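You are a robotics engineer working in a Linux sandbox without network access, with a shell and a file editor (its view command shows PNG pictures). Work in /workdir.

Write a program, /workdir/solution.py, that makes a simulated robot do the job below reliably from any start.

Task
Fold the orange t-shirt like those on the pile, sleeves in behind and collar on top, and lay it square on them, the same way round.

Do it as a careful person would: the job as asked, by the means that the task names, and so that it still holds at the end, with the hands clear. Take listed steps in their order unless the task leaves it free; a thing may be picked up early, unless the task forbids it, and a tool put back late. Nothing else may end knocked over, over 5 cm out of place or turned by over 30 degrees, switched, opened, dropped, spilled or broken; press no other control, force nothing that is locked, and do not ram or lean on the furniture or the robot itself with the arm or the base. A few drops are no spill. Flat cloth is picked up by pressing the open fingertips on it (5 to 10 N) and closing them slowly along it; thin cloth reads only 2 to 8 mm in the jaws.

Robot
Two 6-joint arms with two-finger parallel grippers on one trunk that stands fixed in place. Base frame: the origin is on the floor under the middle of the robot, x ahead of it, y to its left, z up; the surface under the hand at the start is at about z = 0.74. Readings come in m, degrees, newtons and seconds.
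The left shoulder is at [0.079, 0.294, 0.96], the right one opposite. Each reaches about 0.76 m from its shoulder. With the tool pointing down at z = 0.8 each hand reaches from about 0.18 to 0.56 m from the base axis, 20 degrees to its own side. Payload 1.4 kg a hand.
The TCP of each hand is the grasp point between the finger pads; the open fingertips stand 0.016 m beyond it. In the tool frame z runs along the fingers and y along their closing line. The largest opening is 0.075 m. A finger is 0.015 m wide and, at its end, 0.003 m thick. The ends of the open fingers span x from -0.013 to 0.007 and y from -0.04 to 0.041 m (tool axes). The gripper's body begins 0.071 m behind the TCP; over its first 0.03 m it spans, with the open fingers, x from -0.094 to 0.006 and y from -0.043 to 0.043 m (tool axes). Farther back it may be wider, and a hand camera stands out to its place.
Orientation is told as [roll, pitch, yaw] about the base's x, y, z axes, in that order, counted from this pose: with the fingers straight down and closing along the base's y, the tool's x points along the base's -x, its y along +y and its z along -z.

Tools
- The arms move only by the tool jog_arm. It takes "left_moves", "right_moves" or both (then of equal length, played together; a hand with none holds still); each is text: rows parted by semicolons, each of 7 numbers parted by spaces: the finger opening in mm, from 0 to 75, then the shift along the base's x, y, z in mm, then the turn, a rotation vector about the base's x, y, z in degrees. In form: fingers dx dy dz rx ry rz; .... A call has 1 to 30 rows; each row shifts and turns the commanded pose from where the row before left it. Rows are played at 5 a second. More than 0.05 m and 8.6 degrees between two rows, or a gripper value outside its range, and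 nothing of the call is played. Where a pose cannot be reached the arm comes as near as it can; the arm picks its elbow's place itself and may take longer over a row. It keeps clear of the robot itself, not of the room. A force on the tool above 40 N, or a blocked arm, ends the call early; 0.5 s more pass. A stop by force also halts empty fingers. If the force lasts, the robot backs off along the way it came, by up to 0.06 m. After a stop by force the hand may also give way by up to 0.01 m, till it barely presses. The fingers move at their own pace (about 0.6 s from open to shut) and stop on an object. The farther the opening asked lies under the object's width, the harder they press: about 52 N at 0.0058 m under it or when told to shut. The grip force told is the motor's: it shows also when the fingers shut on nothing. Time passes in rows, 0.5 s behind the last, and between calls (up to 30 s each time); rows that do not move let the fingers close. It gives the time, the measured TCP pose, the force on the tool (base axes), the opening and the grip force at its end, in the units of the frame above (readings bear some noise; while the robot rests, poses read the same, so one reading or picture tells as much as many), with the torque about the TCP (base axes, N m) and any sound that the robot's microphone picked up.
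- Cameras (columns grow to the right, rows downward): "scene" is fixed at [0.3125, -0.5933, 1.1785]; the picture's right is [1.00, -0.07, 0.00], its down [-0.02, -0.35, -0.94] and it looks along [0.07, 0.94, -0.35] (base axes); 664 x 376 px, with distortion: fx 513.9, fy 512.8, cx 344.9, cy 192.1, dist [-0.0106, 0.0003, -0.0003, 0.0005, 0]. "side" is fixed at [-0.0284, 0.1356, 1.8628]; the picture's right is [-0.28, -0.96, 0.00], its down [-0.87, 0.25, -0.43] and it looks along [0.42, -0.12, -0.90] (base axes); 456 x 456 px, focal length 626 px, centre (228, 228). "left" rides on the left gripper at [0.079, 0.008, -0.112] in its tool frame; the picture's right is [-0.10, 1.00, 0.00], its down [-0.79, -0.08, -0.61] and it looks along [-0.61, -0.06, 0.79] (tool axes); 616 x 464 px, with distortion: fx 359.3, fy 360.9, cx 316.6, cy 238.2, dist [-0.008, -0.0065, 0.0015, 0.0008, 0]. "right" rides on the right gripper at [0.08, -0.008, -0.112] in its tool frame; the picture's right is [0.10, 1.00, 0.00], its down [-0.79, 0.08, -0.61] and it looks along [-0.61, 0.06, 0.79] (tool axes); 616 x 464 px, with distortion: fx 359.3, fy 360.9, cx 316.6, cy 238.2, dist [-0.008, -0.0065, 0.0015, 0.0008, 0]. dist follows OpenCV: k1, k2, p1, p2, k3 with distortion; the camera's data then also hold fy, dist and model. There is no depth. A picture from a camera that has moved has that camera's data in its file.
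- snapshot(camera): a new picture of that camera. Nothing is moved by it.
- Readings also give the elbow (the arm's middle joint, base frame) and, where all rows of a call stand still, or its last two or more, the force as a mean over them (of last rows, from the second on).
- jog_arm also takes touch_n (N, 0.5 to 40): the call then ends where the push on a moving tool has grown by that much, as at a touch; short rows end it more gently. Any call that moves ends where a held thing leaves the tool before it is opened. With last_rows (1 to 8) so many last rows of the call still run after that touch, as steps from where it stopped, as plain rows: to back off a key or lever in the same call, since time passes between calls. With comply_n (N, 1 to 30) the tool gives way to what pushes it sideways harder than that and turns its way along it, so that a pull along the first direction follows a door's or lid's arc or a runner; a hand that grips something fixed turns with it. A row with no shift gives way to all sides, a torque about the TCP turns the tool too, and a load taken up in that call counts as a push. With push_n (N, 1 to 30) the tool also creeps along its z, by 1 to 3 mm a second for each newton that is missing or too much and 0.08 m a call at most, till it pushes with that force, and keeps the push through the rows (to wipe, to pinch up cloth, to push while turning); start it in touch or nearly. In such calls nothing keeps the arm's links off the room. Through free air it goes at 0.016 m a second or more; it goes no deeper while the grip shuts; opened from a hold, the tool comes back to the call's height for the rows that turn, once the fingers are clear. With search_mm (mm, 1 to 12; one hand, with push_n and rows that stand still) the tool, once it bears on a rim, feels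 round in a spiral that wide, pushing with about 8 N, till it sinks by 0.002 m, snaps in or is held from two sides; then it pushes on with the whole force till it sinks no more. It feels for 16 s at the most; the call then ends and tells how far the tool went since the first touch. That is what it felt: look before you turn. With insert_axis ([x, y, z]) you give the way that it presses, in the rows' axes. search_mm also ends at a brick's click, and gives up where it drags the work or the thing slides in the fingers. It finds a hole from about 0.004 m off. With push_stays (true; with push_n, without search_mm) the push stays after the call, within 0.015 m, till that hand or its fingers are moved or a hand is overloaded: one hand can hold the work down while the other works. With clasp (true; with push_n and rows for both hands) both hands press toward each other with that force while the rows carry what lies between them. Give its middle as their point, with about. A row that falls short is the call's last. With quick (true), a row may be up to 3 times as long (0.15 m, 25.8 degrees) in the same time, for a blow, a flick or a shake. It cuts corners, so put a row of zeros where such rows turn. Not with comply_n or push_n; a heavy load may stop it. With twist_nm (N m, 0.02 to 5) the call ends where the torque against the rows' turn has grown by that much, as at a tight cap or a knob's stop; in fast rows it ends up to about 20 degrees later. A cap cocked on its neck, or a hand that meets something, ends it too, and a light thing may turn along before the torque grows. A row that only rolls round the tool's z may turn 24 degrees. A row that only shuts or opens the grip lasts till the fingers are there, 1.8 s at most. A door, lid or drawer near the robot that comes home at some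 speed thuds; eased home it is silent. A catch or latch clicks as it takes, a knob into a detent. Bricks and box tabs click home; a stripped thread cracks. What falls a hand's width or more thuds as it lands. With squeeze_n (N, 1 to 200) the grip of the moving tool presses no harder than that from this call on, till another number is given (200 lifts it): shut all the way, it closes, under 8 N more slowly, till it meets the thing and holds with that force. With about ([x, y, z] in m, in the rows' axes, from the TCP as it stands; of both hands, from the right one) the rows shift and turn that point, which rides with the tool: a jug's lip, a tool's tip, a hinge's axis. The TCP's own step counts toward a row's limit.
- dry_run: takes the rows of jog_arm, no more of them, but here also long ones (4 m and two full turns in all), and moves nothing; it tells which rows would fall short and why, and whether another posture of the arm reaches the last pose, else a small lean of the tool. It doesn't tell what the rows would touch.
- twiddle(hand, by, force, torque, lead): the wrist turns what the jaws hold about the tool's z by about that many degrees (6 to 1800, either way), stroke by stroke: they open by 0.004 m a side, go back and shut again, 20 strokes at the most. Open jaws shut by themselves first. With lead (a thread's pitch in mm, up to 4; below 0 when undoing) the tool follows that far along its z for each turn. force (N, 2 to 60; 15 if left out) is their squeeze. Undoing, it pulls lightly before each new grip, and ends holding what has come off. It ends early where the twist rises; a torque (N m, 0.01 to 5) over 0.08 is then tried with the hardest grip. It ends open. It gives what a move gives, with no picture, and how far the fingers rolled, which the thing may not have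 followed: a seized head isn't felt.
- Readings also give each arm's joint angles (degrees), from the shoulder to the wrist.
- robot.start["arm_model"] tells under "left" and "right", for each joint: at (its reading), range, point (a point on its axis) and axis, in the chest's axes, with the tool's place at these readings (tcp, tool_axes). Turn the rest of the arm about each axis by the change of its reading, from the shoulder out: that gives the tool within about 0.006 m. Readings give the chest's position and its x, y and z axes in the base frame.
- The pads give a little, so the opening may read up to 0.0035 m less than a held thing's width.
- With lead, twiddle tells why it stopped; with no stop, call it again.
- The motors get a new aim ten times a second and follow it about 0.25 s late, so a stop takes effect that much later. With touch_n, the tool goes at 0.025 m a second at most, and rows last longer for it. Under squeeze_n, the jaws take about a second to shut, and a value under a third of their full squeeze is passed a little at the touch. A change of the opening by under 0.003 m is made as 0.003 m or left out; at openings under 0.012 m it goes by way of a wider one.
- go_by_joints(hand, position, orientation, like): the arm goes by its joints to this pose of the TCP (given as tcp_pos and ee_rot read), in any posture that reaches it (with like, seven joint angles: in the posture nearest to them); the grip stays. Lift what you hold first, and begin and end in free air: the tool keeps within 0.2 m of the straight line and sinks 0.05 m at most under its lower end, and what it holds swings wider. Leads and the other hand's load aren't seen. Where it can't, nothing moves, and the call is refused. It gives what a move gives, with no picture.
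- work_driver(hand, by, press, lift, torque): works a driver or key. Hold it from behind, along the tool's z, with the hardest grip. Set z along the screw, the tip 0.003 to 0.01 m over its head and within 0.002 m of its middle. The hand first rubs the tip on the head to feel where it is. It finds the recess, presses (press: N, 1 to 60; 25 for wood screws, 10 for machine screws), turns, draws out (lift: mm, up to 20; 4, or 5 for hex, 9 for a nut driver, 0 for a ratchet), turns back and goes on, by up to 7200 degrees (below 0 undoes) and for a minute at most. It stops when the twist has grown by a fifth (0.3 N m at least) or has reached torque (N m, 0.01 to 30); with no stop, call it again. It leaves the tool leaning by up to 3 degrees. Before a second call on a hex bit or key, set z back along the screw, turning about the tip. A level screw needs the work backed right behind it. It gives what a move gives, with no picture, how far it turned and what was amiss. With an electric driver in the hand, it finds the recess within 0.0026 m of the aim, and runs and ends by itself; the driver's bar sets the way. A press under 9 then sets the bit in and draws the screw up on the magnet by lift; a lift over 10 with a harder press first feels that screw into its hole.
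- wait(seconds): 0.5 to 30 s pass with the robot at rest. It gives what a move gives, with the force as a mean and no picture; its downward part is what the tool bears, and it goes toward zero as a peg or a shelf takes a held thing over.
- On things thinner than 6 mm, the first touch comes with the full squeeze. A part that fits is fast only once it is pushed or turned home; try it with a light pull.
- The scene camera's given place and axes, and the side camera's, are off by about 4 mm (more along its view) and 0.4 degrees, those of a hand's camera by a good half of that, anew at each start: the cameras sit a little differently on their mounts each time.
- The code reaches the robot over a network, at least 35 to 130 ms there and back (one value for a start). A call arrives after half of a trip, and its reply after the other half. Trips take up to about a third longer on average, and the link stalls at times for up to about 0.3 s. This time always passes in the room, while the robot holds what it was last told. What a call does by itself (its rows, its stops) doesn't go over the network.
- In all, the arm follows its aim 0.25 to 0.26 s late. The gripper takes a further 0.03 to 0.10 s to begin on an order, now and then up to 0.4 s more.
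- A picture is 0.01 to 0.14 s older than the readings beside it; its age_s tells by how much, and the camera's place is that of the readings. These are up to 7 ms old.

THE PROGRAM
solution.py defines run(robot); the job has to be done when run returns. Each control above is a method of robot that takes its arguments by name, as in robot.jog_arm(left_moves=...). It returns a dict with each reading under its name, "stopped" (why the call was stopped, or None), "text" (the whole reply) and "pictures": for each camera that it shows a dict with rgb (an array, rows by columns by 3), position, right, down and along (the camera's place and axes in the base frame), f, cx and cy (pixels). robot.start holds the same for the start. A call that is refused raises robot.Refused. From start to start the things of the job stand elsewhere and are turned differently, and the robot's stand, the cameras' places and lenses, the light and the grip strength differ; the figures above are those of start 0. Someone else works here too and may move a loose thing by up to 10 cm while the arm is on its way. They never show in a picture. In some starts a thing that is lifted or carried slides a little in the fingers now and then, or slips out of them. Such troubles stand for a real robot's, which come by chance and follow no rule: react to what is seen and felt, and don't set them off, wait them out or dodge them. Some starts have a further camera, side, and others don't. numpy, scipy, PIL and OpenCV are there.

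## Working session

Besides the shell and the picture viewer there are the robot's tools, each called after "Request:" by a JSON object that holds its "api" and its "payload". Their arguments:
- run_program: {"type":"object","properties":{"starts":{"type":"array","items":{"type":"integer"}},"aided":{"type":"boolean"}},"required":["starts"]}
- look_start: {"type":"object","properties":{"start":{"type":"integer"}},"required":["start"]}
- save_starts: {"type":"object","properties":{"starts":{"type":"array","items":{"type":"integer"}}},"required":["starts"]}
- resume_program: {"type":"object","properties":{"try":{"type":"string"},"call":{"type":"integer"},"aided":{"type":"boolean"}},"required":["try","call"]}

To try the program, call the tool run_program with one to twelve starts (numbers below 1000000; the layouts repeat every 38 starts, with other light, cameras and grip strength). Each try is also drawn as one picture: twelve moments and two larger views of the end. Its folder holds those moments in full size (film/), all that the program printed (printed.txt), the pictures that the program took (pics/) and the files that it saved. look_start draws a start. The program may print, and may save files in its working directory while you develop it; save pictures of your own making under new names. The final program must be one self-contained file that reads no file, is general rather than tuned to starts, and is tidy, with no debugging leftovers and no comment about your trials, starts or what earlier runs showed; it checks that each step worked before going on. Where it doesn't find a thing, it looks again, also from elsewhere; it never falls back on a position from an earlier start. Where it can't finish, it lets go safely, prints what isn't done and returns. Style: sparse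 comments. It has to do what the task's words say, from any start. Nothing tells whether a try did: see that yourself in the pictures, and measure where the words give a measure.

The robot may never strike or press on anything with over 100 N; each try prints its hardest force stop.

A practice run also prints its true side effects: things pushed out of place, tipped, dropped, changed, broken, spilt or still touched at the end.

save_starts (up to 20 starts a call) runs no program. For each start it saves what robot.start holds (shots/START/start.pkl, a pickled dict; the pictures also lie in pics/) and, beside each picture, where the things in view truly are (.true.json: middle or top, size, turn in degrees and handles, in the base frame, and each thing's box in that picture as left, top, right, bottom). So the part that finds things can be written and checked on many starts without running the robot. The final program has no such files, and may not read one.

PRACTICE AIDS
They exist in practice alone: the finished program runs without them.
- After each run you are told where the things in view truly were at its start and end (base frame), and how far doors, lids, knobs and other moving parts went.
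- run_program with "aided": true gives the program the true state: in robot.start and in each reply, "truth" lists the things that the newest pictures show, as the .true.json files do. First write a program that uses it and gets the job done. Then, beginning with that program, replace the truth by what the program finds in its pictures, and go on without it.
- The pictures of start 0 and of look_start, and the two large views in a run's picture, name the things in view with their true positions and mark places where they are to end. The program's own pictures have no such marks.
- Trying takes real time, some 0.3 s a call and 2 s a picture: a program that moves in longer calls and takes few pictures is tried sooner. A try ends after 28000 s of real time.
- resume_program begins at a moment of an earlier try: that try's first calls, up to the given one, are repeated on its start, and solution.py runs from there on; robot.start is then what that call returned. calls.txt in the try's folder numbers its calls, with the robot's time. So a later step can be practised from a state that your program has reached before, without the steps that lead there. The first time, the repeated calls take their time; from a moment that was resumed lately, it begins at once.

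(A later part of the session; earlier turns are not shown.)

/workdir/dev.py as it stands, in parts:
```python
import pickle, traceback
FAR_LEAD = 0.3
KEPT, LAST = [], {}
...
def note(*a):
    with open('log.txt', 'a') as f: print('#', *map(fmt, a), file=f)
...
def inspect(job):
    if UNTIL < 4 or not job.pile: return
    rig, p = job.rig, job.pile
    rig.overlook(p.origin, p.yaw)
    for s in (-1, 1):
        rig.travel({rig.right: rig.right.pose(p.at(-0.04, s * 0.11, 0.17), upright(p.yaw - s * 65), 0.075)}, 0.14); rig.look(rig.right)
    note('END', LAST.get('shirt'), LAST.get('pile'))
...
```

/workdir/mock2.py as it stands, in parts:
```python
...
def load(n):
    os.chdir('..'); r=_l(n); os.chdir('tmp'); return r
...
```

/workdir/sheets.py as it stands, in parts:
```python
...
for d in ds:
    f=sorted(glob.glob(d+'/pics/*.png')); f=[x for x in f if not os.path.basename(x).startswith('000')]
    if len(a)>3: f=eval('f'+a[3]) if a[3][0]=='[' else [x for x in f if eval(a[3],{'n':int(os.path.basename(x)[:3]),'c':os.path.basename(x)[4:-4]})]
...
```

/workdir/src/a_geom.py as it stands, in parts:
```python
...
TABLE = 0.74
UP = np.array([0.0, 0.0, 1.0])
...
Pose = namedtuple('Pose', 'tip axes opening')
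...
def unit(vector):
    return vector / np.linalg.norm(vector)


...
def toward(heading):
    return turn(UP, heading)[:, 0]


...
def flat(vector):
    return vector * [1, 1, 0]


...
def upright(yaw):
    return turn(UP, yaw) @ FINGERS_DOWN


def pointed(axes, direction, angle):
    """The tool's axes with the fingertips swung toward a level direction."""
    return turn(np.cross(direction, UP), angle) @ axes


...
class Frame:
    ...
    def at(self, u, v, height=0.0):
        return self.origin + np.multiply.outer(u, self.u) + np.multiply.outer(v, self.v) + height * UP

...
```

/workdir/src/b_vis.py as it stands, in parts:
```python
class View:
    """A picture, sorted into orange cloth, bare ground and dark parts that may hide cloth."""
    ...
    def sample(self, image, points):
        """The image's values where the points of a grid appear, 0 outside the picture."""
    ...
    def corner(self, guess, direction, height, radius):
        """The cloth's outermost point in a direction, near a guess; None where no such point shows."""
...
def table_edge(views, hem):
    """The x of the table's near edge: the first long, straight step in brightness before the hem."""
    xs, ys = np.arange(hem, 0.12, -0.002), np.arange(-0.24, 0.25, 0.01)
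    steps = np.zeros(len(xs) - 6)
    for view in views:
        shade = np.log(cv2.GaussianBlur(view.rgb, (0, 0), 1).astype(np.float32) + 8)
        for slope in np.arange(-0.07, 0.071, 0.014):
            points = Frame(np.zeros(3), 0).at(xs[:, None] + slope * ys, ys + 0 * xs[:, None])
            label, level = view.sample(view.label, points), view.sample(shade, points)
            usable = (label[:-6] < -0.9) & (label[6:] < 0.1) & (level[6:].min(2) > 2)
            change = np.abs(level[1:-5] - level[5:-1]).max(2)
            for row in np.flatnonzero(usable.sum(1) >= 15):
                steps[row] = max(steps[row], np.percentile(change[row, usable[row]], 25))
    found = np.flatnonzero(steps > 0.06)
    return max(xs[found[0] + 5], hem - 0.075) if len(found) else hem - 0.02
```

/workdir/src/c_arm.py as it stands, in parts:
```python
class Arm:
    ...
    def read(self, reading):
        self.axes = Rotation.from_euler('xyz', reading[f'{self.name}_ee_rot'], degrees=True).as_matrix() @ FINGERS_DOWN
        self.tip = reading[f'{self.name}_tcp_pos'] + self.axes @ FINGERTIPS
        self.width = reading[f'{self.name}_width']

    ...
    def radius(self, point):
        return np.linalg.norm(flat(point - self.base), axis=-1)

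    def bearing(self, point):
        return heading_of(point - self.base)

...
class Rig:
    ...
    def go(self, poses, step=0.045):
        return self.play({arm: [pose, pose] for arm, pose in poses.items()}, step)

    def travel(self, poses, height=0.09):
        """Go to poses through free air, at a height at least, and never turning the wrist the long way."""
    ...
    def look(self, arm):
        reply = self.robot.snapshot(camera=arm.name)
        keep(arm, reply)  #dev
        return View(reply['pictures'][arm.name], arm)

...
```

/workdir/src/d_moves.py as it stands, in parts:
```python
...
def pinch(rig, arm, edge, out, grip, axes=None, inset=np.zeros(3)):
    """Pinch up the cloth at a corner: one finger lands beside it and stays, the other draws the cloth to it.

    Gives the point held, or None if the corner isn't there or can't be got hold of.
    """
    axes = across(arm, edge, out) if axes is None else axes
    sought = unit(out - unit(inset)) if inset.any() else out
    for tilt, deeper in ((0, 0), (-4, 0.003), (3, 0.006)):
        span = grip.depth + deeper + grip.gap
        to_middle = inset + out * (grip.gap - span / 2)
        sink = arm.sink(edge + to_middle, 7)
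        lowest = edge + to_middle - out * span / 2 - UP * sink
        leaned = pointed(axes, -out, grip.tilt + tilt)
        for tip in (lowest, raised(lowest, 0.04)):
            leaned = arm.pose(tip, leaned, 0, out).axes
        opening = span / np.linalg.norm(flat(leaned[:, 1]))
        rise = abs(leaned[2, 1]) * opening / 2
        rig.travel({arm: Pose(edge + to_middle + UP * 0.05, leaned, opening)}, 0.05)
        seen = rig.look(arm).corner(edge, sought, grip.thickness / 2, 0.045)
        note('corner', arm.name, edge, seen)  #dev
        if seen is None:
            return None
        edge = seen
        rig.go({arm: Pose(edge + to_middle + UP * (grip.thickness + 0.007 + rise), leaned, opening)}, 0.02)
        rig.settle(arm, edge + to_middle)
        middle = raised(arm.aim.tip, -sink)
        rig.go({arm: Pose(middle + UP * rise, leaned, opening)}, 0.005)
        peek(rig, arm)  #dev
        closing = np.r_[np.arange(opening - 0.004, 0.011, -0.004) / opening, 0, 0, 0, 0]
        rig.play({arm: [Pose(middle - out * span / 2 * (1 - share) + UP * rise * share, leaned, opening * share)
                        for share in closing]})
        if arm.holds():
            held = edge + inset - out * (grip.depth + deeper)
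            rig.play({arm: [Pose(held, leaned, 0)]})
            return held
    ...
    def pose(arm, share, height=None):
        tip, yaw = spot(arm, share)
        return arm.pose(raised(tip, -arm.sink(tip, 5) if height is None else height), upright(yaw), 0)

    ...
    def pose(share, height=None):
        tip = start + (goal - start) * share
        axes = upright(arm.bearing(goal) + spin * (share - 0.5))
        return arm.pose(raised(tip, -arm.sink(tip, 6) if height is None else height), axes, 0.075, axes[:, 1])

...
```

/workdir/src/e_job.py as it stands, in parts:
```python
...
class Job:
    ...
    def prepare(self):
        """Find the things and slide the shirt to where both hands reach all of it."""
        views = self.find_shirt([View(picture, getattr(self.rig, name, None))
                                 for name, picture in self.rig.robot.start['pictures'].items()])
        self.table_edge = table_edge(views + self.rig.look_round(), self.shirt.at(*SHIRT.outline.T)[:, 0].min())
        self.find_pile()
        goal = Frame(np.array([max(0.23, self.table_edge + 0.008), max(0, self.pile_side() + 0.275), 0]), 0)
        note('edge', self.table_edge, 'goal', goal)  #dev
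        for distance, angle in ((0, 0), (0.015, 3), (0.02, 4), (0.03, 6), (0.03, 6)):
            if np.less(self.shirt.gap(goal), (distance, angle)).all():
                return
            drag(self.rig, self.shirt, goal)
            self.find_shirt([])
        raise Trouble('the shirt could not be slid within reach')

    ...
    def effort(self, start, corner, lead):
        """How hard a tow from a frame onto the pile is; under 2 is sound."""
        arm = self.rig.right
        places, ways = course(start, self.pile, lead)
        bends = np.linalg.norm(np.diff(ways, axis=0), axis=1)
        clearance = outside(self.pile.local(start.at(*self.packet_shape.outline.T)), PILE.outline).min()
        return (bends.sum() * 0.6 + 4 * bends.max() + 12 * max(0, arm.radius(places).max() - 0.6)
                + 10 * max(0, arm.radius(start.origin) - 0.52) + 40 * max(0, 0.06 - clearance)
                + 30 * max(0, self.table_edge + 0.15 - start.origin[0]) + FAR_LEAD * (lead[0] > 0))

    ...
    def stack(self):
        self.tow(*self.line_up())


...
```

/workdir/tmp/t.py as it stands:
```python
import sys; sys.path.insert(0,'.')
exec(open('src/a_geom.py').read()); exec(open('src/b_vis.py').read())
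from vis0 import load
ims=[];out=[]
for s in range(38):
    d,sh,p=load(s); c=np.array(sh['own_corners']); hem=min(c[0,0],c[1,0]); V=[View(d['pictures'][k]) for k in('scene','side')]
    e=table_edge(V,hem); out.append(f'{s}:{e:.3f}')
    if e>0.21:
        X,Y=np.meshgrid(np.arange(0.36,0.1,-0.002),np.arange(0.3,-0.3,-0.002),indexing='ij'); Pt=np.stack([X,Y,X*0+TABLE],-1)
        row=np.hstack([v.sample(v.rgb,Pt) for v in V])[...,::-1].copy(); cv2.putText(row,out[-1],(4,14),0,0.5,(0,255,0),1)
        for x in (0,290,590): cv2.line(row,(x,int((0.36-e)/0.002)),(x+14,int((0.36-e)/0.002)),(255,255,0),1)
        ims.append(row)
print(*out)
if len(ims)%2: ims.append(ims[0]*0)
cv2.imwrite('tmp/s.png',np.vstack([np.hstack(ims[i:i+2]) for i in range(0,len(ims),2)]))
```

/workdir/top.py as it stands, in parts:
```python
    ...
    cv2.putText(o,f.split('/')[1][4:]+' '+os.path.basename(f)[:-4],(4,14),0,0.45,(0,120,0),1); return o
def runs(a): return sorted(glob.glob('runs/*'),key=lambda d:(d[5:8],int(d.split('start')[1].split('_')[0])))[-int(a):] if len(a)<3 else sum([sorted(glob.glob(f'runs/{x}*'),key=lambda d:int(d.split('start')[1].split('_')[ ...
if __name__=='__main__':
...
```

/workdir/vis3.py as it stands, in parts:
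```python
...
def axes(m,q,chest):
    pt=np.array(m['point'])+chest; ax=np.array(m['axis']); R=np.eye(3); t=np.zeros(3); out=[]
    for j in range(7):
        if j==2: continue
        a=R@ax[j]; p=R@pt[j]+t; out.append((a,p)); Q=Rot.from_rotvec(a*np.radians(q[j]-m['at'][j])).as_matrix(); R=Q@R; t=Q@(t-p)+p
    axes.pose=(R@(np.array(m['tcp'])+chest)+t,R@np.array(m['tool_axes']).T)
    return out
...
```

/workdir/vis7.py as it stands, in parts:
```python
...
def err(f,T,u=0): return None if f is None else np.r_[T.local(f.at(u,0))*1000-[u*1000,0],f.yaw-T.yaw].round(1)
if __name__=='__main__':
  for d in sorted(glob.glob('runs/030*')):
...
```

View /workdir/tmp/s.png

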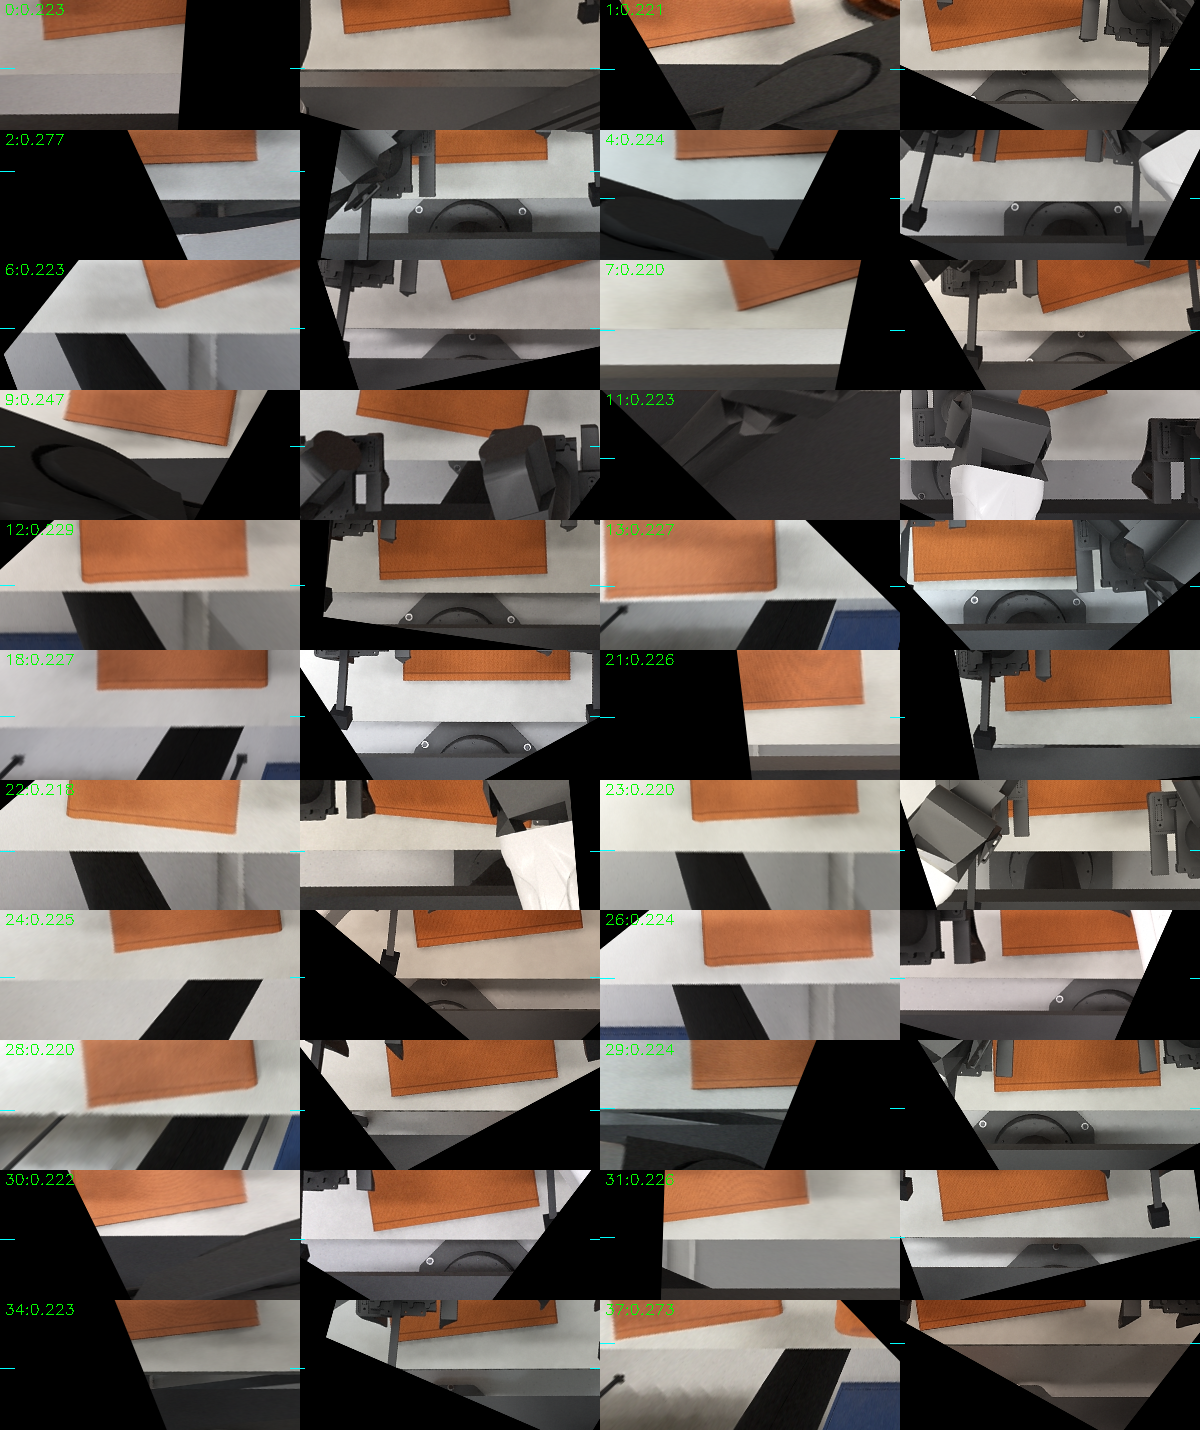

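```bash
cd /workdir; python3 - <<'E'
s=open('src/b_vis.py').read()
s=s.replace("change = np.abs(level[1:-5] - level[5:-1]).max(2)","change = (level[1:-5] - level[5:-1]).mean(2)")
s=s.replace("np.arange(-0.24, 0.25, 0.01)","np.arange(-0.28, 0.29, 0.01)").replace("np.arange(-0.07, 0.071, 0.014)","np.arange(-0.042, 0.043, 0.014)")
s=s.replace("the first long, straight step in brightness before the hem","the first long, straight drop in brightness before the hem")
open('src/b_vis.py','w').write(s)
s=open('src/d_moves.py').read()
a=s.index("        span = grip.depth + deeper + grip.gap"); b=s.index("        rig.go({arm: Pose(edge + to_middle + UP * (grip.thickness")
s=s[:a]+'''        span = grip.depth + deeper + grip.gap
        to_middle = inset + out * (grip.gap - span / 2)
        sink = arm.sink(edge + to_middle, 7)

        def hover():
            leaned = pointed(axes, -out, grip.tilt + tilt)
            for shift in (-sink * UP, 0.05 * UP):
                leaned = arm.pose(edge + to_middle + shift + 0.006 * toward(arm.bearing(edge)), leaned, 0, out).axes
            return Pose(edge + to_middle + 0.05 * UP, leaned, span / np.linalg.norm(flat(leaned[:, 1])))

        rig.travel({arm: hover()}, 0.05)
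        seen = rig.look(arm).corner(edge, sought, grip.thickness / 2, 0.045)
        note('corner', arm.name, edge, seen)  #dev
        if seen is None:
            return None
        edge = seen
        _, leaned, opening = hover()
        rise = abs(leaned[2, 1]) * opening / 2
'''+s[b:]
open('src/d_moves.py','w').write(s)
s=open('src/e_job.py').read()
s=s.replace("""        return (bends.sum() * 0.6 + 4 * bends.max() + 12 * max(0, arm.radius(places).max() - 0.6)
                + 10 * max(0, arm.radius(start.origin) - 0.52) + 40 * max(0, 0.06 - clearance)""","""        return (bends.sum() * 0.4 + 4 * bends.max() + 8 * max(0, arm.radius(places).max() - 0.58)
                + 10 * max(0, arm.radius(places[0]) - 0.5) + 10 * max(0, arm.radius(start.origin) - 0.5)
                + 40 * max(0, 0.06 - clearance)""")
s=s.replace("self.table_edge + 0.008","self.table_edge + 0.004")
open('src/e_job.py','w').write(s)
s=open('dev.py').read()
s=s.replace("p.at(-0.04, s * 0.11, 0.17), upright(p.yaw - s * 65)","p.at(-0.04, s * 0.11, 0.17), upright(np.clip(p.yaw - s * 65, rig.right.bearing(p.origin) - 75, rig.right.bearing(p.origin) + 75))").replace("FAR_LEAD = 0.3","FAR_LEAD = 0.1")
open('dev.py','w').write(s)
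E
python3 tmp/t.py; python3 build.py; (python3 mock2.py $(seq 0 37) 2>&1) > tmp/m.txt; grep sim tmp/m.txt | awk '{print $1,$3,$11,$12,$13,$14,$15,";"}' | tr '\n' ' '; grep -v sim tmp/m.txt | grep -v '^  37' | cut -c1-120 | head -20
```

```text
0:0.223 1:0.221 2:0.225 3:0.163 4:0.224 5:0.172 6:0.223 7:0.220 8:0.177 9:0.225 10:0.171 11:0.221 12:0.221 13:0.201 14:0.173 15:0.170 16:0.166 17:0.171 18:0.227 19:0.176 20:0.172 21:0.176 22:0.218 23:0.220 24:0.225 25:0.184 26:0.224 27:0.154 28:0.220 29:0.224 30:0.222 31:0.226 32:0.173 33:0.173 34:0.223 35:0.177 36:0.166 37:0.273
0 200 0.733 <0.370 -0.077 -68.1> [0.113 ; 1 215 0.957 <0.371 0.016 -79.1> [0.113 ; 2 209 1.011 <0.375 -0.145 -69.0> [0.113 ; 3 212 0.665 <0.548 -0.221 50.0> [-0.112 ; 4 211 1.113 <0.508 -0.082 71.0> [-0.112 ; 5 208 0.910 <0.325 -0.168 -55.0> [0.113 ; 6 217 0.741 <0.382 -0.234 -48.0> [0.114 ; 7 214 1.010 <0.557 -0.213 47.0> [-0.110 ; 8 213 0.263 <0.351 -0.119 -36.0> [0.113 ; 9 224 0.351 <0.566 -0.195 34.9> [-0.113 ; 10 211 0.869 <0.523 -0.141 61.0> [-0.110 ; 11 214 0.877 <0.523 -0.141 60.9> [-0.110 ; 12 208 1.074 <0.376 -0.198 -70.0> [0.111 ; 13 196 1.109 <0.486 -0.025 66.9> [-0.110 ; 14 213 0.179 <0.550 -0.255 39.9> [-0.110 ; 15 209 0.738 <0.321 -0.059 -69.1> [0.111 ; 16 211 0.825 <0.529 -0.118 58.0> [-0.110 ; 17 208 0.503 <0.543 -0.159 58.9> [-0.113 ; 18 213 1.073 <0.533 -0.149 61.0> [-0.111 ; 19 210 0.908 <0.481 -0.032 66.9> [-0.110 ; 20 211 0.812 <0.323 -0.203 -68.1> [0.111 ; 21 238 0.433 <0.559 -0.243 23.9> [-0.111 ; 22 209 0.966 <0.377 -0.132 -64.0> [0.111 ; 23 198 1.078 <0.389 -0.056 -85.1> [0.114 ; 24 211 0.813 <0.391 -0.133 -75.0> [0.113 ; 25 225 0.571 <0.558 -0.164 31.0> [-0.113 ; 26 225 0.506 <0.556 -0.160 30.9> [-0.113 ; 27 227 0.054 <0.552 -0.230 4.0> [-0.109 ; 28 212 0.769 <0.539 -0.207 57.9>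 [-0.110 ; 29 209 0.760 <0.519 -0.127 62.9> [-0.110 ; 30 209 0.564 <0.512 -0.101 63.9> [-0.112 ; 31 209 0.739 <0.521 -0.073 63.0> [-0.109 ; 32 213 0.156 <0.544 -0.223 42.0> [-0.110 ; 33 214 0.459 <0.557 -0.263 47.0> [-0.113 ; 34 211 0.865 <0.523 -0.141 61.0> [-0.110 ; 35 210 0.059 <0.480 -0.044 28.0> [-0.109 ; 36 213 0.659 <0.558 -0.196 37.9> [-0.111 ; 37 220 right [0.613 0.117 0.760]', 'UNREACHABLE ;   0 81 ['go', 'pinch', 'bring_over'] camera right 6 [ 0.534 -0.165  0.762]
  0 83 ['pinch', 'bring_over', 'new'] camera right 0 [ 0.533 -0.163  0.762]
  0 90 ['pinch', 'bring_over', 'new'] camera left 5 [0.526 0.161 0.765]
  1 92 ['pinch', 'bring_over', 'new'] camera right 5 [ 0.526 -0.156  0.765]
  1 99 ['pinch', 'bring_over', 'new'] camera left 5 [0.527 0.156 0.765]
  2 83 ['pinch', 'bring_over', 'new'] camera right 5 [ 0.527 -0.156  0.765]
  2 90 ['pinch', 'bring_over', 'new'] camera left 5 [0.527 0.156 0.765]
  3 81 ['go', 'pinch', 'bring_over'] camera right 6 [ 0.535 -0.17   0.762]
  3 83 ['pinch', 'bring_over', 'new'] camera right 0 [ 0.534 -0.168  0.762]
  3 90 ['pinch', 'bring_over', 'new'] camera left 5 [0.527 0.156 0.765]
  4 81 ['go', 'pinch', 'bring_over'] camera right 6 [ 0.535 -0.17   0.762]
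  4 83 ['pinch', 'bring_over', 'new'] camera right 0 [ 0.534 -0.168  0.762]
  4 90 ['pinch', 'bring_over', 'new'] camera left 5 [0.526 0.156 0.765]
  5 83 ['pinch', 'bring_over', 'new'] camera right 5 [ 0.527 -0.156  0.765]
  5 90 ['pinch', 'bring_over', 'new'] camera left 5 [0.526 0.156 0.765]
  6 81 ['go', 'pinch', 'bring_over'] camera right 6 [ 0.535 -0.17   0.762]
  6 83 ['pinch', 'bring_over', 'new'] camera right 0 [ 0.534 -0.168  0.762]
  6 90 ['pinch', 'bring_over', 'new'] camera left 5 [0.526 0.156 0.765]
  7 83 ['pinch', 'bring_over', 'new'] camera right 5 [ 0.526 -0.156  0.765]
  7 90 ['pinch', 'bring_over', 'new'] camera left 5 [0.527 0.156 0.765]
```

Request:
{"api": "run_program", "payload": {"starts": [0,1,3,6,7,8,14,17,22,27,33,35], "aided": true}}

```text
start 0: the program ran to its end; ended at 195 s after 131 calls; force stops 0; side effects: none; picture: runs/031_start0/film.png
truly, at the start (base frame, m): orange t-shirt middle [0.538, 0.072, 0.742], its own corners (two of the hem, then the upper outer ends) [[0.327, -0.12, 0.742], [0.289, 0.211, 0.742], [0.624, 0.335, 0.743], [0.68, -0.166, 0.743]], the middle of its top edge [0.74, 0.094, 0.742], 100% lying open; folded orange t-shirt middle [0.42, -0.393, 0.771], turned -118.0 degrees; folded orange t-shirt middle [0.428, -0.39, 0.75], turned -120.0 degrees
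truly, at the end (base frame, m): orange t-shirt middle [0.377, -0.306, 0.76], its own corners (two of the hem, then the upper outer ends) [[0.449, -0.385, 0.804], [0.335, -0.531, 0.749], [0.199, -0.203, 0.73], [0.413, -0.198, 0.763]], the middle of its top edge [0.415, -0.118, 0.742], 53% lying open; folded orange t-shirt middle [0.47, -0.469, 0.75], turned -103.0 degrees; folded orange t-shirt middle [0.488, -0.493, 0.771], turned -101.0 degrees

start 1: the program ran to its end; ended at 212 s after 128 calls; force stops 0; side effects: none; picture: runs/031_start1/film.png
truly, at the start (base frame, m): orange t-shirt middle [0.514, 0.113, 0.742], its own corners (two of the hem, then the upper outer ends) [[0.315, -0.091, 0.742], [0.257, 0.237, 0.742], [0.584, 0.382, 0.743], [0.671, -0.116, 0.743]], the middle of its top edge [0.714, 0.148, 0.742], 100% lying open; folded orange t-shirt middle [0.421, -0.3, 0.771], turned -105.0 degrees; folded orange t-shirt middle [0.431, -0.3, 0.75], turned -108.0 degrees
truly, at the end (base frame, m): orange t-shirt middle [0.428, -0.013, 0.752], its own corners (two of the hem, then the upper outer ends) [[0.362, -0.141, 0.753], [0.356, -0.116, 0.778], [0.273, -0.063, 0.742], [0.408, 0.051, 0.758]], the middle of its top edge [0.42, 0.134, 0.742], 44% lying open; folded orange t-shirt middle [0.421, -0.3, 0.771], turned -105.0 degrees; folded orange t-shirt middle [0.431, -0.3, 0.75], turned -108.0 degrees
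Stopped, because the folded shirt was lost from sight. Not done: laying it on the pile

start 3: the program ran to its end; ended at 46 s after 45 calls; force stops 0; side effects: none; picture: runs/031_start3/film.png
truly, at the start (base frame, m): orange t-shirt middle [0.431, -0.034, 0.742], its own corners (two of the hem, then the upper outer ends) [[0.189, -0.185, 0.742], [0.211, 0.147, 0.742], [0.563, 0.21, 0.743], [0.528, -0.294, 0.743]], the middle of its top edge [0.633, -0.048, 0.742], 100% lying open; folded orange t-shirt middle [0.403, -0.506, 0.771], turned -88.0 degrees; folded orange t-shirt middle [0.413, -0.502, 0.75], turned -91.0 degrees
truly, at the end (base frame, m): orange t-shirt middle [0.442, -0.022, 0.743], its own corners (two of the hem, then the upper outer ends) [[0.223, -0.181, 0.742], [0.222, 0.153, 0.742], [0.576, 0.22, 0.741], [0.524, -0.282, 0.743]], the middle of its top edge [0.638, -0.04, 0.742], 100% lying open; folded orange t-shirt middle [0.403, -0.506, 0.771], turned -88.0 degrees; folded orange t-shirt middle [0.413, -0.502, 0.75], turned -91.0 degrees
Stopped, because the shirt was not found lying flat. Not done: bringing the shirt within reach, folding the sleeves in, folding the shirt in half, laying it on the pile

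start 6: the program ran to its end; ended at 54 s after 45 calls; force stops 0; side effects: none; picture: runs/031_start6/film.png
truly, at the start (base frame, m): orange t-shirt middle [0.546, -0.097, 0.742], its own corners (two of the hem, then the upper outer ends) [[0.371, -0.323, 0.742], [0.277, -0.003, 0.742], [0.584, 0.177, 0.743], [0.728, -0.307, 0.743]], the middle of its top edge [0.74, -0.04, 0.742], 100% lying open; folded orange t-shirt middle [0.511, -0.57, 0.771], turned -114.0 degrees; folded orange t-shirt middle [0.52, -0.565, 0.75], turned -116.0 degrees
truly, at the end (base frame, m): orange t-shirt middle [0.468, -0.017, 0.742], its own corners (two of the hem, then the upper outer ends) [[0.26, -0.198, 0.742], [0.231, 0.134, 0.742], [0.575, 0.238, 0.742], [0.579, -0.265, 0.742]], the middle of its top edge [0.668, -0.012, 0.742], 100% lying open; folded orange t-shirt middle [0.511, -0.57, 0.771], turned -114.0 degrees; folded orange t-shirt middle [0.52, -0.565, 0.75], turned -116.0 degrees
Stopped, because the shirt was not found lying flat. Not done: bringing the shirt within reach, folding the sleeves in, folding the shirt in half, laying it on the pile

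start 7: the program ran to its end; ended at 61 s after 55 calls; force stops 0; side effects: none; picture: runs/031_start7/film.png
truly, at the start (base frame, m): orange t-shirt middle [0.523, -0.089, 0.742], its own corners (two of the hem, then the upper outer ends) [[0.347, -0.314, 0.742], [0.254, 0.006, 0.742], [0.563, 0.185, 0.743], [0.703, -0.3, 0.743]], the middle of its top edge [0.718, -0.033, 0.742], 100% lying open; folded orange t-shirt middle [0.501, -0.569, 0.771], turned -75.0 degrees; folded orange t-shirt middle [0.511, -0.557, 0.75], turned -77.0 degrees
truly, at the end (base frame, m): orange t-shirt middle [0.464, -0.006, 0.742], its own corners (two of the hem, then the upper outer ends) [[0.257, -0.191, 0.742], [0.223, 0.14, 0.742], [0.564, 0.25, 0.741], [0.579, -0.251, 0.742]], the middle of its top edge [0.664, 0.002, 0.742], 100% lying open; folded orange t-shirt middle [0.501, -0.569, 0.771], turned -75.0 degrees; folded orange t-shirt middle [0.511, -0.557, 0.75], turned -77.0 degrees
Stopped, because the shirt was not found lying flat. Not done: bringing the shirt within reach, folding the sleeves in, folding the shirt in half, laying it on the pile

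start 8: the program ran to its end; ended at 50 s after 45 calls; force stops 0; side effects: none; picture: runs/031_start8/film.png
truly, at the start (base frame, m): orange t-shirt middle [0.487, 0.027, 0.742], its own corners (two of the hem, then the upper outer ends) [[0.33, -0.211, 0.742], [0.211, 0.1, 0.742], [0.503, 0.303, 0.743], [0.684, -0.168, 0.743]], the middle of its top edge [0.676, 0.1, 0.742], 100% lying open; folded orange t-shirt middle [0.48, -0.455, 0.771], turned -118.0 degrees; folded orange t-shirt middle [0.489, -0.451, 0.75], turned -121.0 degrees
truly, at the end (base frame, m): orange t-shirt middle [0.464, 0.01, 0.743], its own corners (two of the hem, then the upper outer ends) [[0.316, -0.203, 0.742], [0.213, 0.113, 0.742], [0.533, 0.279, 0.743], [0.601, -0.22, 0.742]], the middle of its top edge [0.655, 0.041, 0.742], 99% lying open; folded orange t-shirt middle [0.48, -0.455, 0.771], turned -118.0 degrees; folded orange t-shirt middle [0.489, -0.451, 0.75], turned -121.0 degrees
Stopped, because the shirt was not found lying flat. Not done: bringing the shirt within reach, folding the sleeves in, folding the shirt in half, laying it on the pile

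start 14: the program ran to its end; ended at 46 s after 45 calls; force stops 0; side effects: none; picture: runs/031_start14/film.png
truly, at the start (base frame, m): orange t-shirt middle [0.456, -0.115, 0.742], its own corners (two of the hem, then the upper outer ends) [[0.226, -0.283, 0.742], [0.223, 0.05, 0.742], [0.569, 0.138, 0.743], [0.573, -0.366, 0.743]], the middle of its top edge [0.659, -0.114, 0.742], 100% lying open; folded orange t-shirt middle [0.435, -0.554, 0.771], turned -66.0 degrees; folded orange t-shirt middle [0.442, -0.547, 0.75], turned -69.0 degrees
truly, at the end (base frame, m): orange t-shirt middle [0.449, -0.024, 0.743], its own corners (two of the hem, then the upper outer ends) [[0.236, -0.187, 0.742], [0.225, 0.146, 0.742], [0.579, 0.219, 0.742], [0.531, -0.282, 0.743]], the middle of its top edge [0.644, -0.04, 0.742], 100% lying open; folded orange t-shirt middle [0.435, -0.554, 0.771], turned -66.0 degrees; folded orange t-shirt middle [0.442, -0.547, 0.75], turned -69.0 degrees
Stopped, because the shirt was not found lying flat. Not done: bringing the shirt within reach, folding the sleeves in, folding the shirt in half, laying it on the pile

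start 17: the program ran to its end; ended at 43 s after 45 calls; force stops 0; side effects: none; picture: runs/031_start17/film.png
truly, at the start (base frame, m): orange t-shirt middle [0.425, 0.001, 0.742], its own corners (two of the hem, then the upper outer ends) [[0.191, -0.162, 0.742], [0.197, 0.171, 0.742], [0.544, 0.251, 0.743], [0.536, -0.253, 0.743]], the middle of its top edge [0.628, -0.003, 0.742], 100% lying open; folded orange t-shirt middle [0.493, -0.475, 0.771], turned -63.0 degrees; folded orange t-shirt middle [0.499, -0.47, 0.75], turned -66.0 degrees
truly, at the end (base frame, m): orange t-shirt middle [0.435, 0.002, 0.742], its own corners (two of the hem, then the upper outer ends) [[0.217, -0.166, 0.742], [0.211, 0.167, 0.742], [0.545, 0.252, 0.741], [0.535, -0.25, 0.742]], the middle of its top edge [0.631, -0.001, 0.742], 100% lying open; folded orange t-shirt middle [0.493, -0.475, 0.771], turned -63.0 degrees; folded orange t-shirt middle [0.499, -0.47, 0.75], turned -66.0 degrees
Stopped, because the shirt was not found lying flat. Not done: bringing the shirt within reach, folding the sleeves in, folding the shirt in half, laying it on the pile

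start 22: the program ran to its end; ended at 161 s after 105 calls; force stops 0; side effects: none; picture: runs/031_start22/film.png
truly, at the start (base frame, m): orange t-shirt middle [0.51, -0.018, 0.742], its own corners (two of the hem, then the upper outer ends) [[0.264, -0.161, 0.742], [0.296, 0.17, 0.742], [0.648, 0.223, 0.743], [0.6, -0.28, 0.743]], the middle of its top edge [0.712, -0.037, 0.742], 100% lying open; folded orange t-shirt middle [0.506, -0.468, 0.771], turned -90.0 degrees; folded orange t-shirt middle [0.516, -0.465, 0.75], turned -92.0 degrees
truly, at the end (base frame, m): orange t-shirt middle [0.358, -0.16, 0.751], its own corners (two of the hem, then the upper outer ends) [[0.3, -0.274, 0.749], [0.228, -0.266, 0.753], [0.389, 0.045, 0.743], [0.419, -0.117, 0.769]], the middle of its top edge [0.503, -0.114, 0.742], 48% lying open; folded orange t-shirt middle [0.506, -0.468, 0.771], turned -90.0 degrees; folded orange t-shirt middle [0.516, -0.465, 0.75], turned -92.0 degrees
Stopped, because the folded shirt was lost from sight. Not done: laying it on the pile

start 27: the program ran to its end; ended at 48 s after 45 calls; force stops 0; side effects: none; picture: runs/031_start27/film.png
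truly, at the start (base frame, m): orange t-shirt middle [0.435, -0.018, 0.742], its own corners (two of the hem, then the upper outer ends) [[0.243, -0.228, 0.742], [0.174, 0.097, 0.742], [0.495, 0.253, 0.743], [0.599, -0.241, 0.743]], the middle of its top edge [0.633, 0.024, 0.742], 100% lying open; folded orange t-shirt middle [0.297, -0.485, 0.771], turned -86.0 degrees; folded orange t-shirt middle [0.309, -0.479, 0.75], turned -89.0 degrees
truly, at the end (base frame, m): orange t-shirt middle [0.442, -0.003, 0.743], its own corners (two of the hem, then the upper outer ends) [[0.233, -0.187, 0.742], [0.213, 0.145, 0.742], [0.5, 0.254, 0.741], [0.586, -0.239, 0.742]], the middle of its top edge [0.635, 0.024, 0.742], 100% lying open; folded orange t-shirt middle [0.297, -0.485, 0.771], turned -86.0 degrees; folded orange t-shirt middle [0.309, -0.479, 0.75], turned -89.0 degrees
Stopped, because the shirt was not found lying flat. Not done: bringing the shirt within reach, folding the sleeves in, folding the shirt in half, laying it on the pile

start 33: the program ran to its end; ended at 48 s after 45 calls; force stops 0; side effects: none; picture: runs/031_start33/film.png
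truly, at the start (base frame, m): orange t-shirt middle [0.484, -0.109, 0.742], its own corners (two of the hem, then the upper outer ends) [[0.225, -0.228, 0.742], [0.288, 0.098, 0.742], [0.645, 0.117, 0.743], [0.549, -0.379, 0.743]], the middle of its top edge [0.683, -0.148, 0.742], 100% lying open; folded orange t-shirt middle [0.428, -0.599, 0.771], turned -75.0 degrees; folded orange t-shirt middle [0.437, -0.587, 0.75], turned -77.0 degrees
truly, at the end (base frame, m): orange t-shirt middle [0.457, -0.026, 0.743], its own corners (two of the hem, then the upper outer ends) [[0.249, -0.192, 0.742], [0.232, 0.141, 0.742], [0.586, 0.219, 0.742], [0.539, -0.283, 0.742]], the middle of its top edge [0.651, -0.041, 0.742], 100% lying open; folded orange t-shirt middle [0.428, -0.599, 0.771], turned -75.0 degrees; folded orange t-shirt middle [0.437, -0.587, 0.75], turned -77.0 degrees
Stopped, because the shirt was not found lying flat. Not done: bringing the shirt within reach, folding the sleeves in, folding the shirt in half, laying it on the pile

start 35: the program ran to its end; ended at 61 s after 55 calls; force stops 0; side effects: none; picture: runs/031_start35/film.png
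truly, at the start (base frame, m): orange t-shirt middle [0.441, 0.021, 0.742], its own corners (two of the hem, then the upper outer ends) [[0.221, -0.16, 0.742], [0.199, 0.173, 0.742], [0.539, 0.281, 0.743], [0.572, -0.223, 0.743]], the middle of its top edge [0.643, 0.034, 0.742], 100% lying open; folded orange t-shirt middle [0.351, -0.38, 0.771], turned -62.0 degrees; folded orange t-shirt middle [0.357, -0.375, 0.75], turned -64.0 degrees
truly, at the end (base frame, m): orange t-shirt middle [0.446, 0.022, 0.743], its own corners (two of the hem, then the upper outer ends) [[0.22, -0.148, 0.742], [0.234, 0.185, 0.742], [0.539, 0.28, 0.743], [0.572, -0.223, 0.742]], the middle of its top edge [0.643, 0.034, 0.742], 100% lying open; folded orange t-shirt middle [0.351, -0.38, 0.771], turned -62.0 degrees; folded orange t-shirt middle [0.357, -0.375, 0.75], turned -64.0 degrees
Stopped, because the shirt was not found lying flat. Not done: bringing the shirt within reach, folding the sleeves in, folding the shirt in half, laying it on the pile
```

```bash
cd /workdir; head -32 runs/031_start35/log.txt | cut -c1-170; echo; grep -v TRUTH runs/018_start33/log.txt | head -12 | cut -c1-170
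```

```text
1 3.1 travel survey r [0.390 -0.201 0.930] err [-7  5  1] [ 0  0 79] F [-5 -1 -2] w 0.0
1 3.1 travel survey l [0.390 0.239 0.930] err [-1 -1  0] [  0   1 -79] F [ 3 -2  1] w 0.0
# shirt <0.209 0.003 4.1> 0.993 [[-0.497 -1.889 1.485] [1.789 -0.876 3.163]] err [-1.2 -3.5  0.5]
6 7.5 travel overlook r [0.351 -0.438 0.950] err [-2  1  1] [-1  0 -9] F [-5  3 -2] w 0.075
# pile <0.350 -0.379 29.1> 0.956 err [-0.2  1.8  1.1]
8 10.0 travel overlook r [0.289 -0.413 0.950] err [ 0 -3  1] [ 0  1 28] F [ 3 -2  1] w 0.075
# pile <0.352 -0.377 29.8> 0.973 err [2.5 2.  1.8]
# edge 0.177 goal <0.230 0.014 0.0>
10 13.8 travel drag r [0.387 -0.100 0.800] err [-1 -2 10] [0 0 5] F [0 1 1] w 0.0
10 13.8 travel drag l [0.370 0.130 0.800] err [-1  5  9] [0 0 3] F [1 0 1] w 0.0
# hover 1.000 [0.004 0.144]
13 15.5 go drag r [0.387 -0.100 0.758] err [3 1 8] [1 0 4] F [1 0 2] w 0.0
13 15.5 go drag l [0.370 0.130 0.758] err [4 2 8] [0 0 4] F [-1  0  1] w 0.0
14 17.5 drag prepare r [0.387 -0.100 0.725] err [ 6  3 16] [ 1 -1  4] F [ 1 -1  5] w 0.0
14 17.5 drag prepare l [0.370 0.130 0.727] err [ 6  1 14] [ 0 -1  4] F [-1  1  5] w 0.0
15 19.2 drag prepare r [0.400 -0.101 0.724] err [-6  3 16] [0 0 1] F [-6 -2  6] w 0.0
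15 19.2 drag prepare l [0.400 0.129 0.725] err [-9  0 15] [0 1 0] F [-7  1  7] w 0.0
16 20.6 drag prepare r [0.400 -0.101 0.800] err [ -3   3 -12] [0 1 1] F [ 0  0 -2] w 0.0
16 20.6 drag prepare l [0.400 0.129 0.800] err [ -1  -2 -11] [0 0 0] F [-1 -1 -1] w 0.0
17 23.8 travel survey r [0.389 -0.204 0.930] err [ 4  6 -5] [ 0  0 79] F [4 2 1] w 0.0
17 23.8 travel survey l [0.389 0.236 0.930] err [ 4 -4 -4] [  0   0 -79] F [ 3 -3  2] w 0.0
# shirt <0.207 0.003 4.3> 0.855 [[-1.014 -1.926 0.021] [2.875 -0.119 2.789]] err [-10.4  -9.7   1.6]
20 27.9 travel drag r [0.385 -0.099 0.800] err [ 1 -1 12] [0 0 5] F [ 0 -1  1] w 0.0
20 27.9 travel drag l [0.368 0.131 0.800] err [-2  4  8] [0 0 3] F [2 1 0] w 0.0
# hover 0.996 [0.003 0.265]
23 29.7 go drag r [0.385 -0.099 0.758] err [ 4  2 10] [ 1 -1  4] F [1 0 2] w 0.0
23 29.7 go drag l [0.368 0.131 0.758] err [3 0 9] [0 0 4] F [1 0 1] w 0.0
24 31.7 drag prepare r [0.385 -0.099 0.725] err [ 6  3 16] [ 1 -1  4] F [0 0 4] w 0.0
24 31.7 drag prepare l [0.368 0.131 0.728] err [ 5 -1 14] [-1 -1  4] F [1 0 4] w 0.0
25 33.4 drag prepare r [0.400 -0.101 0.724] err [-7  4 17] [1 1 1] F [-6 -2  7] w 0.0
25 33.4 drag prepare l [0.400 0.129 0.725] err [-8 -1 15] [0 1 0] F [-6  2  7] w 0.0
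26 34.8 drag prepare r [0.400 -0.101 0.800] err [ -4   3 -11] [0 1 1] F [-1  0 -2] w 0.0

{'hend': 0.015, 'zs': 0.014} 0.0
over t=1.6 right cmd [ 0.3985 -0.2098  0.816 ] got [0.3833, -0.2134, 0.8191] rot [-0.4, 2.3, -9.8] F [-3.6, -1.3, -1.2] w 0.0 gf 40.4 
over t=1.6 left cmd [0.4422 0.0162 0.816 ] got [0.445, 0.0123, 0.8185] rot [-0.8, -2.5, -9.5] F [-5.0, 3.9, -1.1] w 0.0 gf 41.0 
over t=2.8 right cmd [ 0.3985 -0.2098  0.774 ] got [0.4004, -0.2086, 0.7828] rot [0.6, -0.4, -10.7] F [0.2, -0.7, 2.3] w 0.0 gf 41.3 
over t=2.8 left cmd [0.4422 0.0162 0.774 ] got [0.4444, 0.0142, 0.7841] rot [-0.4, -1.8, -10.5] F [0.7, -0.9, 2.0] w 0.0 gf 40.9 
press t=5.2 right cmd [ 0.3985 -0.2098  0.7435] got [0.4039, -0.2077, 0.7576] rot [0.8, -0.7, -10.7] F [-0.3, -0.9, 4.4] w 0.0 gf 40.3 
press t=5.2 left cmd [0.4422 0.0162 0.734 ] got [0.4468, 0.0126, 0.7581] rot [-0.7, -2.3, -10.5] F [-1.9, 1.4, 4.4] w 0.0 gf 41.0 
slide t=8.1 left cmd [0.3918 0.1151 0.7413] got [0.4057, 0.0949, 0.7567] rot [-4.4, -3.5, -0.5] F [4.5, -4.2, 6.5] w 0.0 gf 40.4 
slide t=8.1 right cmd [ 0.392  -0.115   0.7413] got [0.3988, -0.1223, 0.758] rot [-0.4, -1.4, 0.1] F [-3.9, -4.5, 7.7] w 0.0 gf 40.9 
lift t=9.5 right cmd [ 0.392 -0.115  0.816] got [0.3927, -0.1193, 0.8046] rot [-0.6, 0.1, 0.1] F [-0.4, -1.2, -1.6] w 0.0 gf 40.6 
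lift t=9.5 left cmd [0.3918 0.1151 0.816 ] got [0.387, 0.1133, 0.8044] rot [-0.6, 0.1, -0.2] F [-0.6, -1.3, -1.2] w 0.0 gf 40.9 
park t=11.7 right cmd [ 0.3  -0.37  0.92] got [0.3023, -0.371, 0.9145] rot [-0.5, 0.6, -1.0] F [1.0, 0.0, -1.1] w 0.0 gf 40.8 
```

View /workdir/runs/031_start0/film.png

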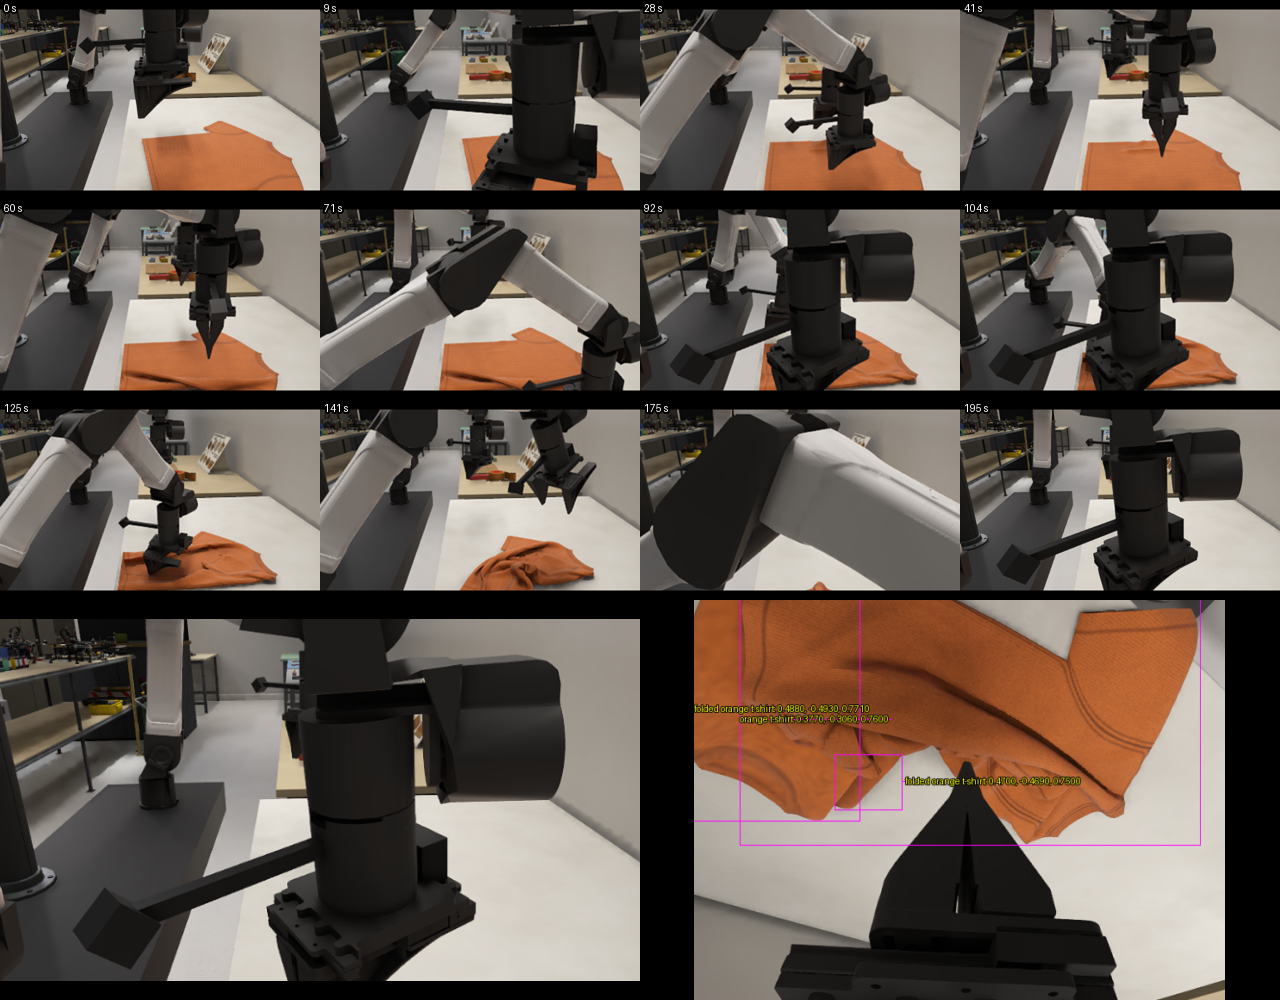

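```bash
cd /workdir; grep '^#' runs/031_start0/log.txt | cut -c1-150 | tail -n +5 | head -18; cat > lk.py <<'E'
# rectified mosaics of kept hand views:  python3 lk.py RUN cols "selector" "x=,y=,res=,h="
import sys,glob,pickle,json,os
exec(open('src/a_geom.py').read()); exec(open('src/b_vis.py').read())
class A:
    def __init__(s,k): s.name=k['name']; s.side=1 if s.name=='left' else -1; s.base=np.array([0.06,0.3*s.side,0.74]); s.skew=k['skew']; s.doubt=1; s.tip=k['tip']; s.axes=k['axes']
    def hinges(s):
        n=unit(np.cross(UP,s.tip-s.base)); z=s.axes[:,2]; return np.array([n,unit(np.cross(n,z)),z])
def dirs(a): return sum([sorted(glob.glob(f'runs/{x}' if '_' in x else f'runs/{x}_*'),key=lambda d:int(d.split('start')[1].split('_')[0])) for x in a.split(',')],[])
def kept(d):
    K=pickle.load(open(d+'/kept.pkl','rb')); F=[f for f in sorted(glob.glob(d+'/pics/*.png')) if f[-8:-4] in('left','ight') and '/000_' not in f][-len(K):]
    for k,f in zip(K,F): k['file']=f
    return K
def view(k):
    p=json.load(open(k['file'][:-4]+'.json')); p['rgb']=cv2.imread(k['file'])[...,::-1].copy(); v=View(p,A(k)); v.k=k; return v
def surveys(K): return [(a,b) for a,b in zip(K,K[1:]) if a['name']=='right' and b['name']=='left' and b['n']==a['n']+1 and a['tip'][2]>0.9]
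def mosaic(vs,x=(0.72,0.16),y=(0.32,-0.32),res=0.002,h=0.004):
    X,Y=np.meshgrid(np.arange(*x,-res),np.arange(*y,-res),indexing='ij'); P=np.stack([X,Y,X*0+TABLE+h],-1); mid=np.mean([v.pivot[1] for v in vs])
    w=np.array([np.abs(v.sample(v.label,P))*(2+v.arm.side*np.sign(Y-mid))+0.01*v.sample(v.rgb,P).max(2)/255 for v in vs]).argmax(0)
    return np.take_along_axis(np.array([v.sample(v.rgb,P) for v in vs]),w[None,...,None],0)[0][...,::-1].copy()
def save(ims,cols):
    if os.path.exists('tmp/s.png'): os.remove('tmp/s.png')
    while len(ims)%cols: ims.append(ims[0]*0)
    cv2.imwrite('tmp/s.png',np.vstack([np.hstack(ims[i:i+cols]) for i in range(0,len(ims),cols)]))
def tag(im,t): cv2.putText(im,t,(3,13),0,0.45,(0,110,0),1,cv2.LINE_AA); return im
if __name__=='__main__':
    a=sys.argv[1:]; kw=eval('dict('+(a[3] if len(a)>3 else '')+')'); ims=[]
    for d in dirs(a[0]):
        S=surveys(kept(d))
        for p in eval('S'+a[2]): ims.append(tag(mosaic([view(k) for k in p],**kw),f"{d[14:]} #{p[0]['n']}"))
    save(ims,int(a[1]))
E
python3 lk.py 031 4 '[1:2]'
```

```text
# hover 0.996 [0.006 0.285]
# shirt <0.241 0.010 3.5> 0.854 [[-4.517 -3.626 0.212] [1.055 1.479 0.616]] err [ -6.9 -13.2   2. ]
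# hover 1.000 [0.007 0.074]
# shirt <0.233 0.009 2.8> 0.872 [[-4.296 -2.979 0.216] [1.190 1.220 0.993]] err [ -8.1 -10.4   1.7]
# STAGE 1 call 29 {'centre': [0.467, 0.022, 0.742], 'corners': [[0.242, 0.186, 0.742], [0.24, -0.146, 0.742], [0.586, -0.226, 0.742], [0.568, 0.275, 0
# corner right [0.241 -0.157 0.740] [0.240 -0.153 0.740]
# profile right [0.098 0.099 0.104 0.231 0.153] 0.231 0.291
# corner right [0.533 -0.207 0.740] [0.531 -0.210 0.740]
# profile right [0.102 0.103 0.102 0.097 0.101] 0.103 0.099
# left half <0.230 0.003 3.0> 0.915 [0.007 0.216]
# corner left [0.221 0.169 0.740] [0.228 0.173 0.740]
# profile left [0.099 0.106 0.000 0.000 0.000] 0.106 0.095
# STAGE 2 call 79 {'centre': [0.457, 0.041, 0.746], 'corners': [[0.231, 0.104, 0.754], [0.232, -0.071, 0.751], [0.649, -0.063, 0.754], [0.606, 0.18, 0
# strip <0.337 0.013 5.0> [0.222 0.199]
# STAGE 3 call 82 {'centre': [0.457, 0.041, 0.746], 'corners': [[0.231, 0.104, 0.754], [0.232, -0.071, 0.751], [0.649, -0.063, 0.754], [0.606, 0.18, 0
# pile <0.421 -0.389 -25.8> 0.980 err [-1.2  3.6  2.2]
# plan 0.592 <0.402 -0.030 -65.8> [0.109 -0.101]
# packet <0.491 0.038 234.4> 0.365 [0.127 59.770] err [  14.9   20.  -135.4]
```

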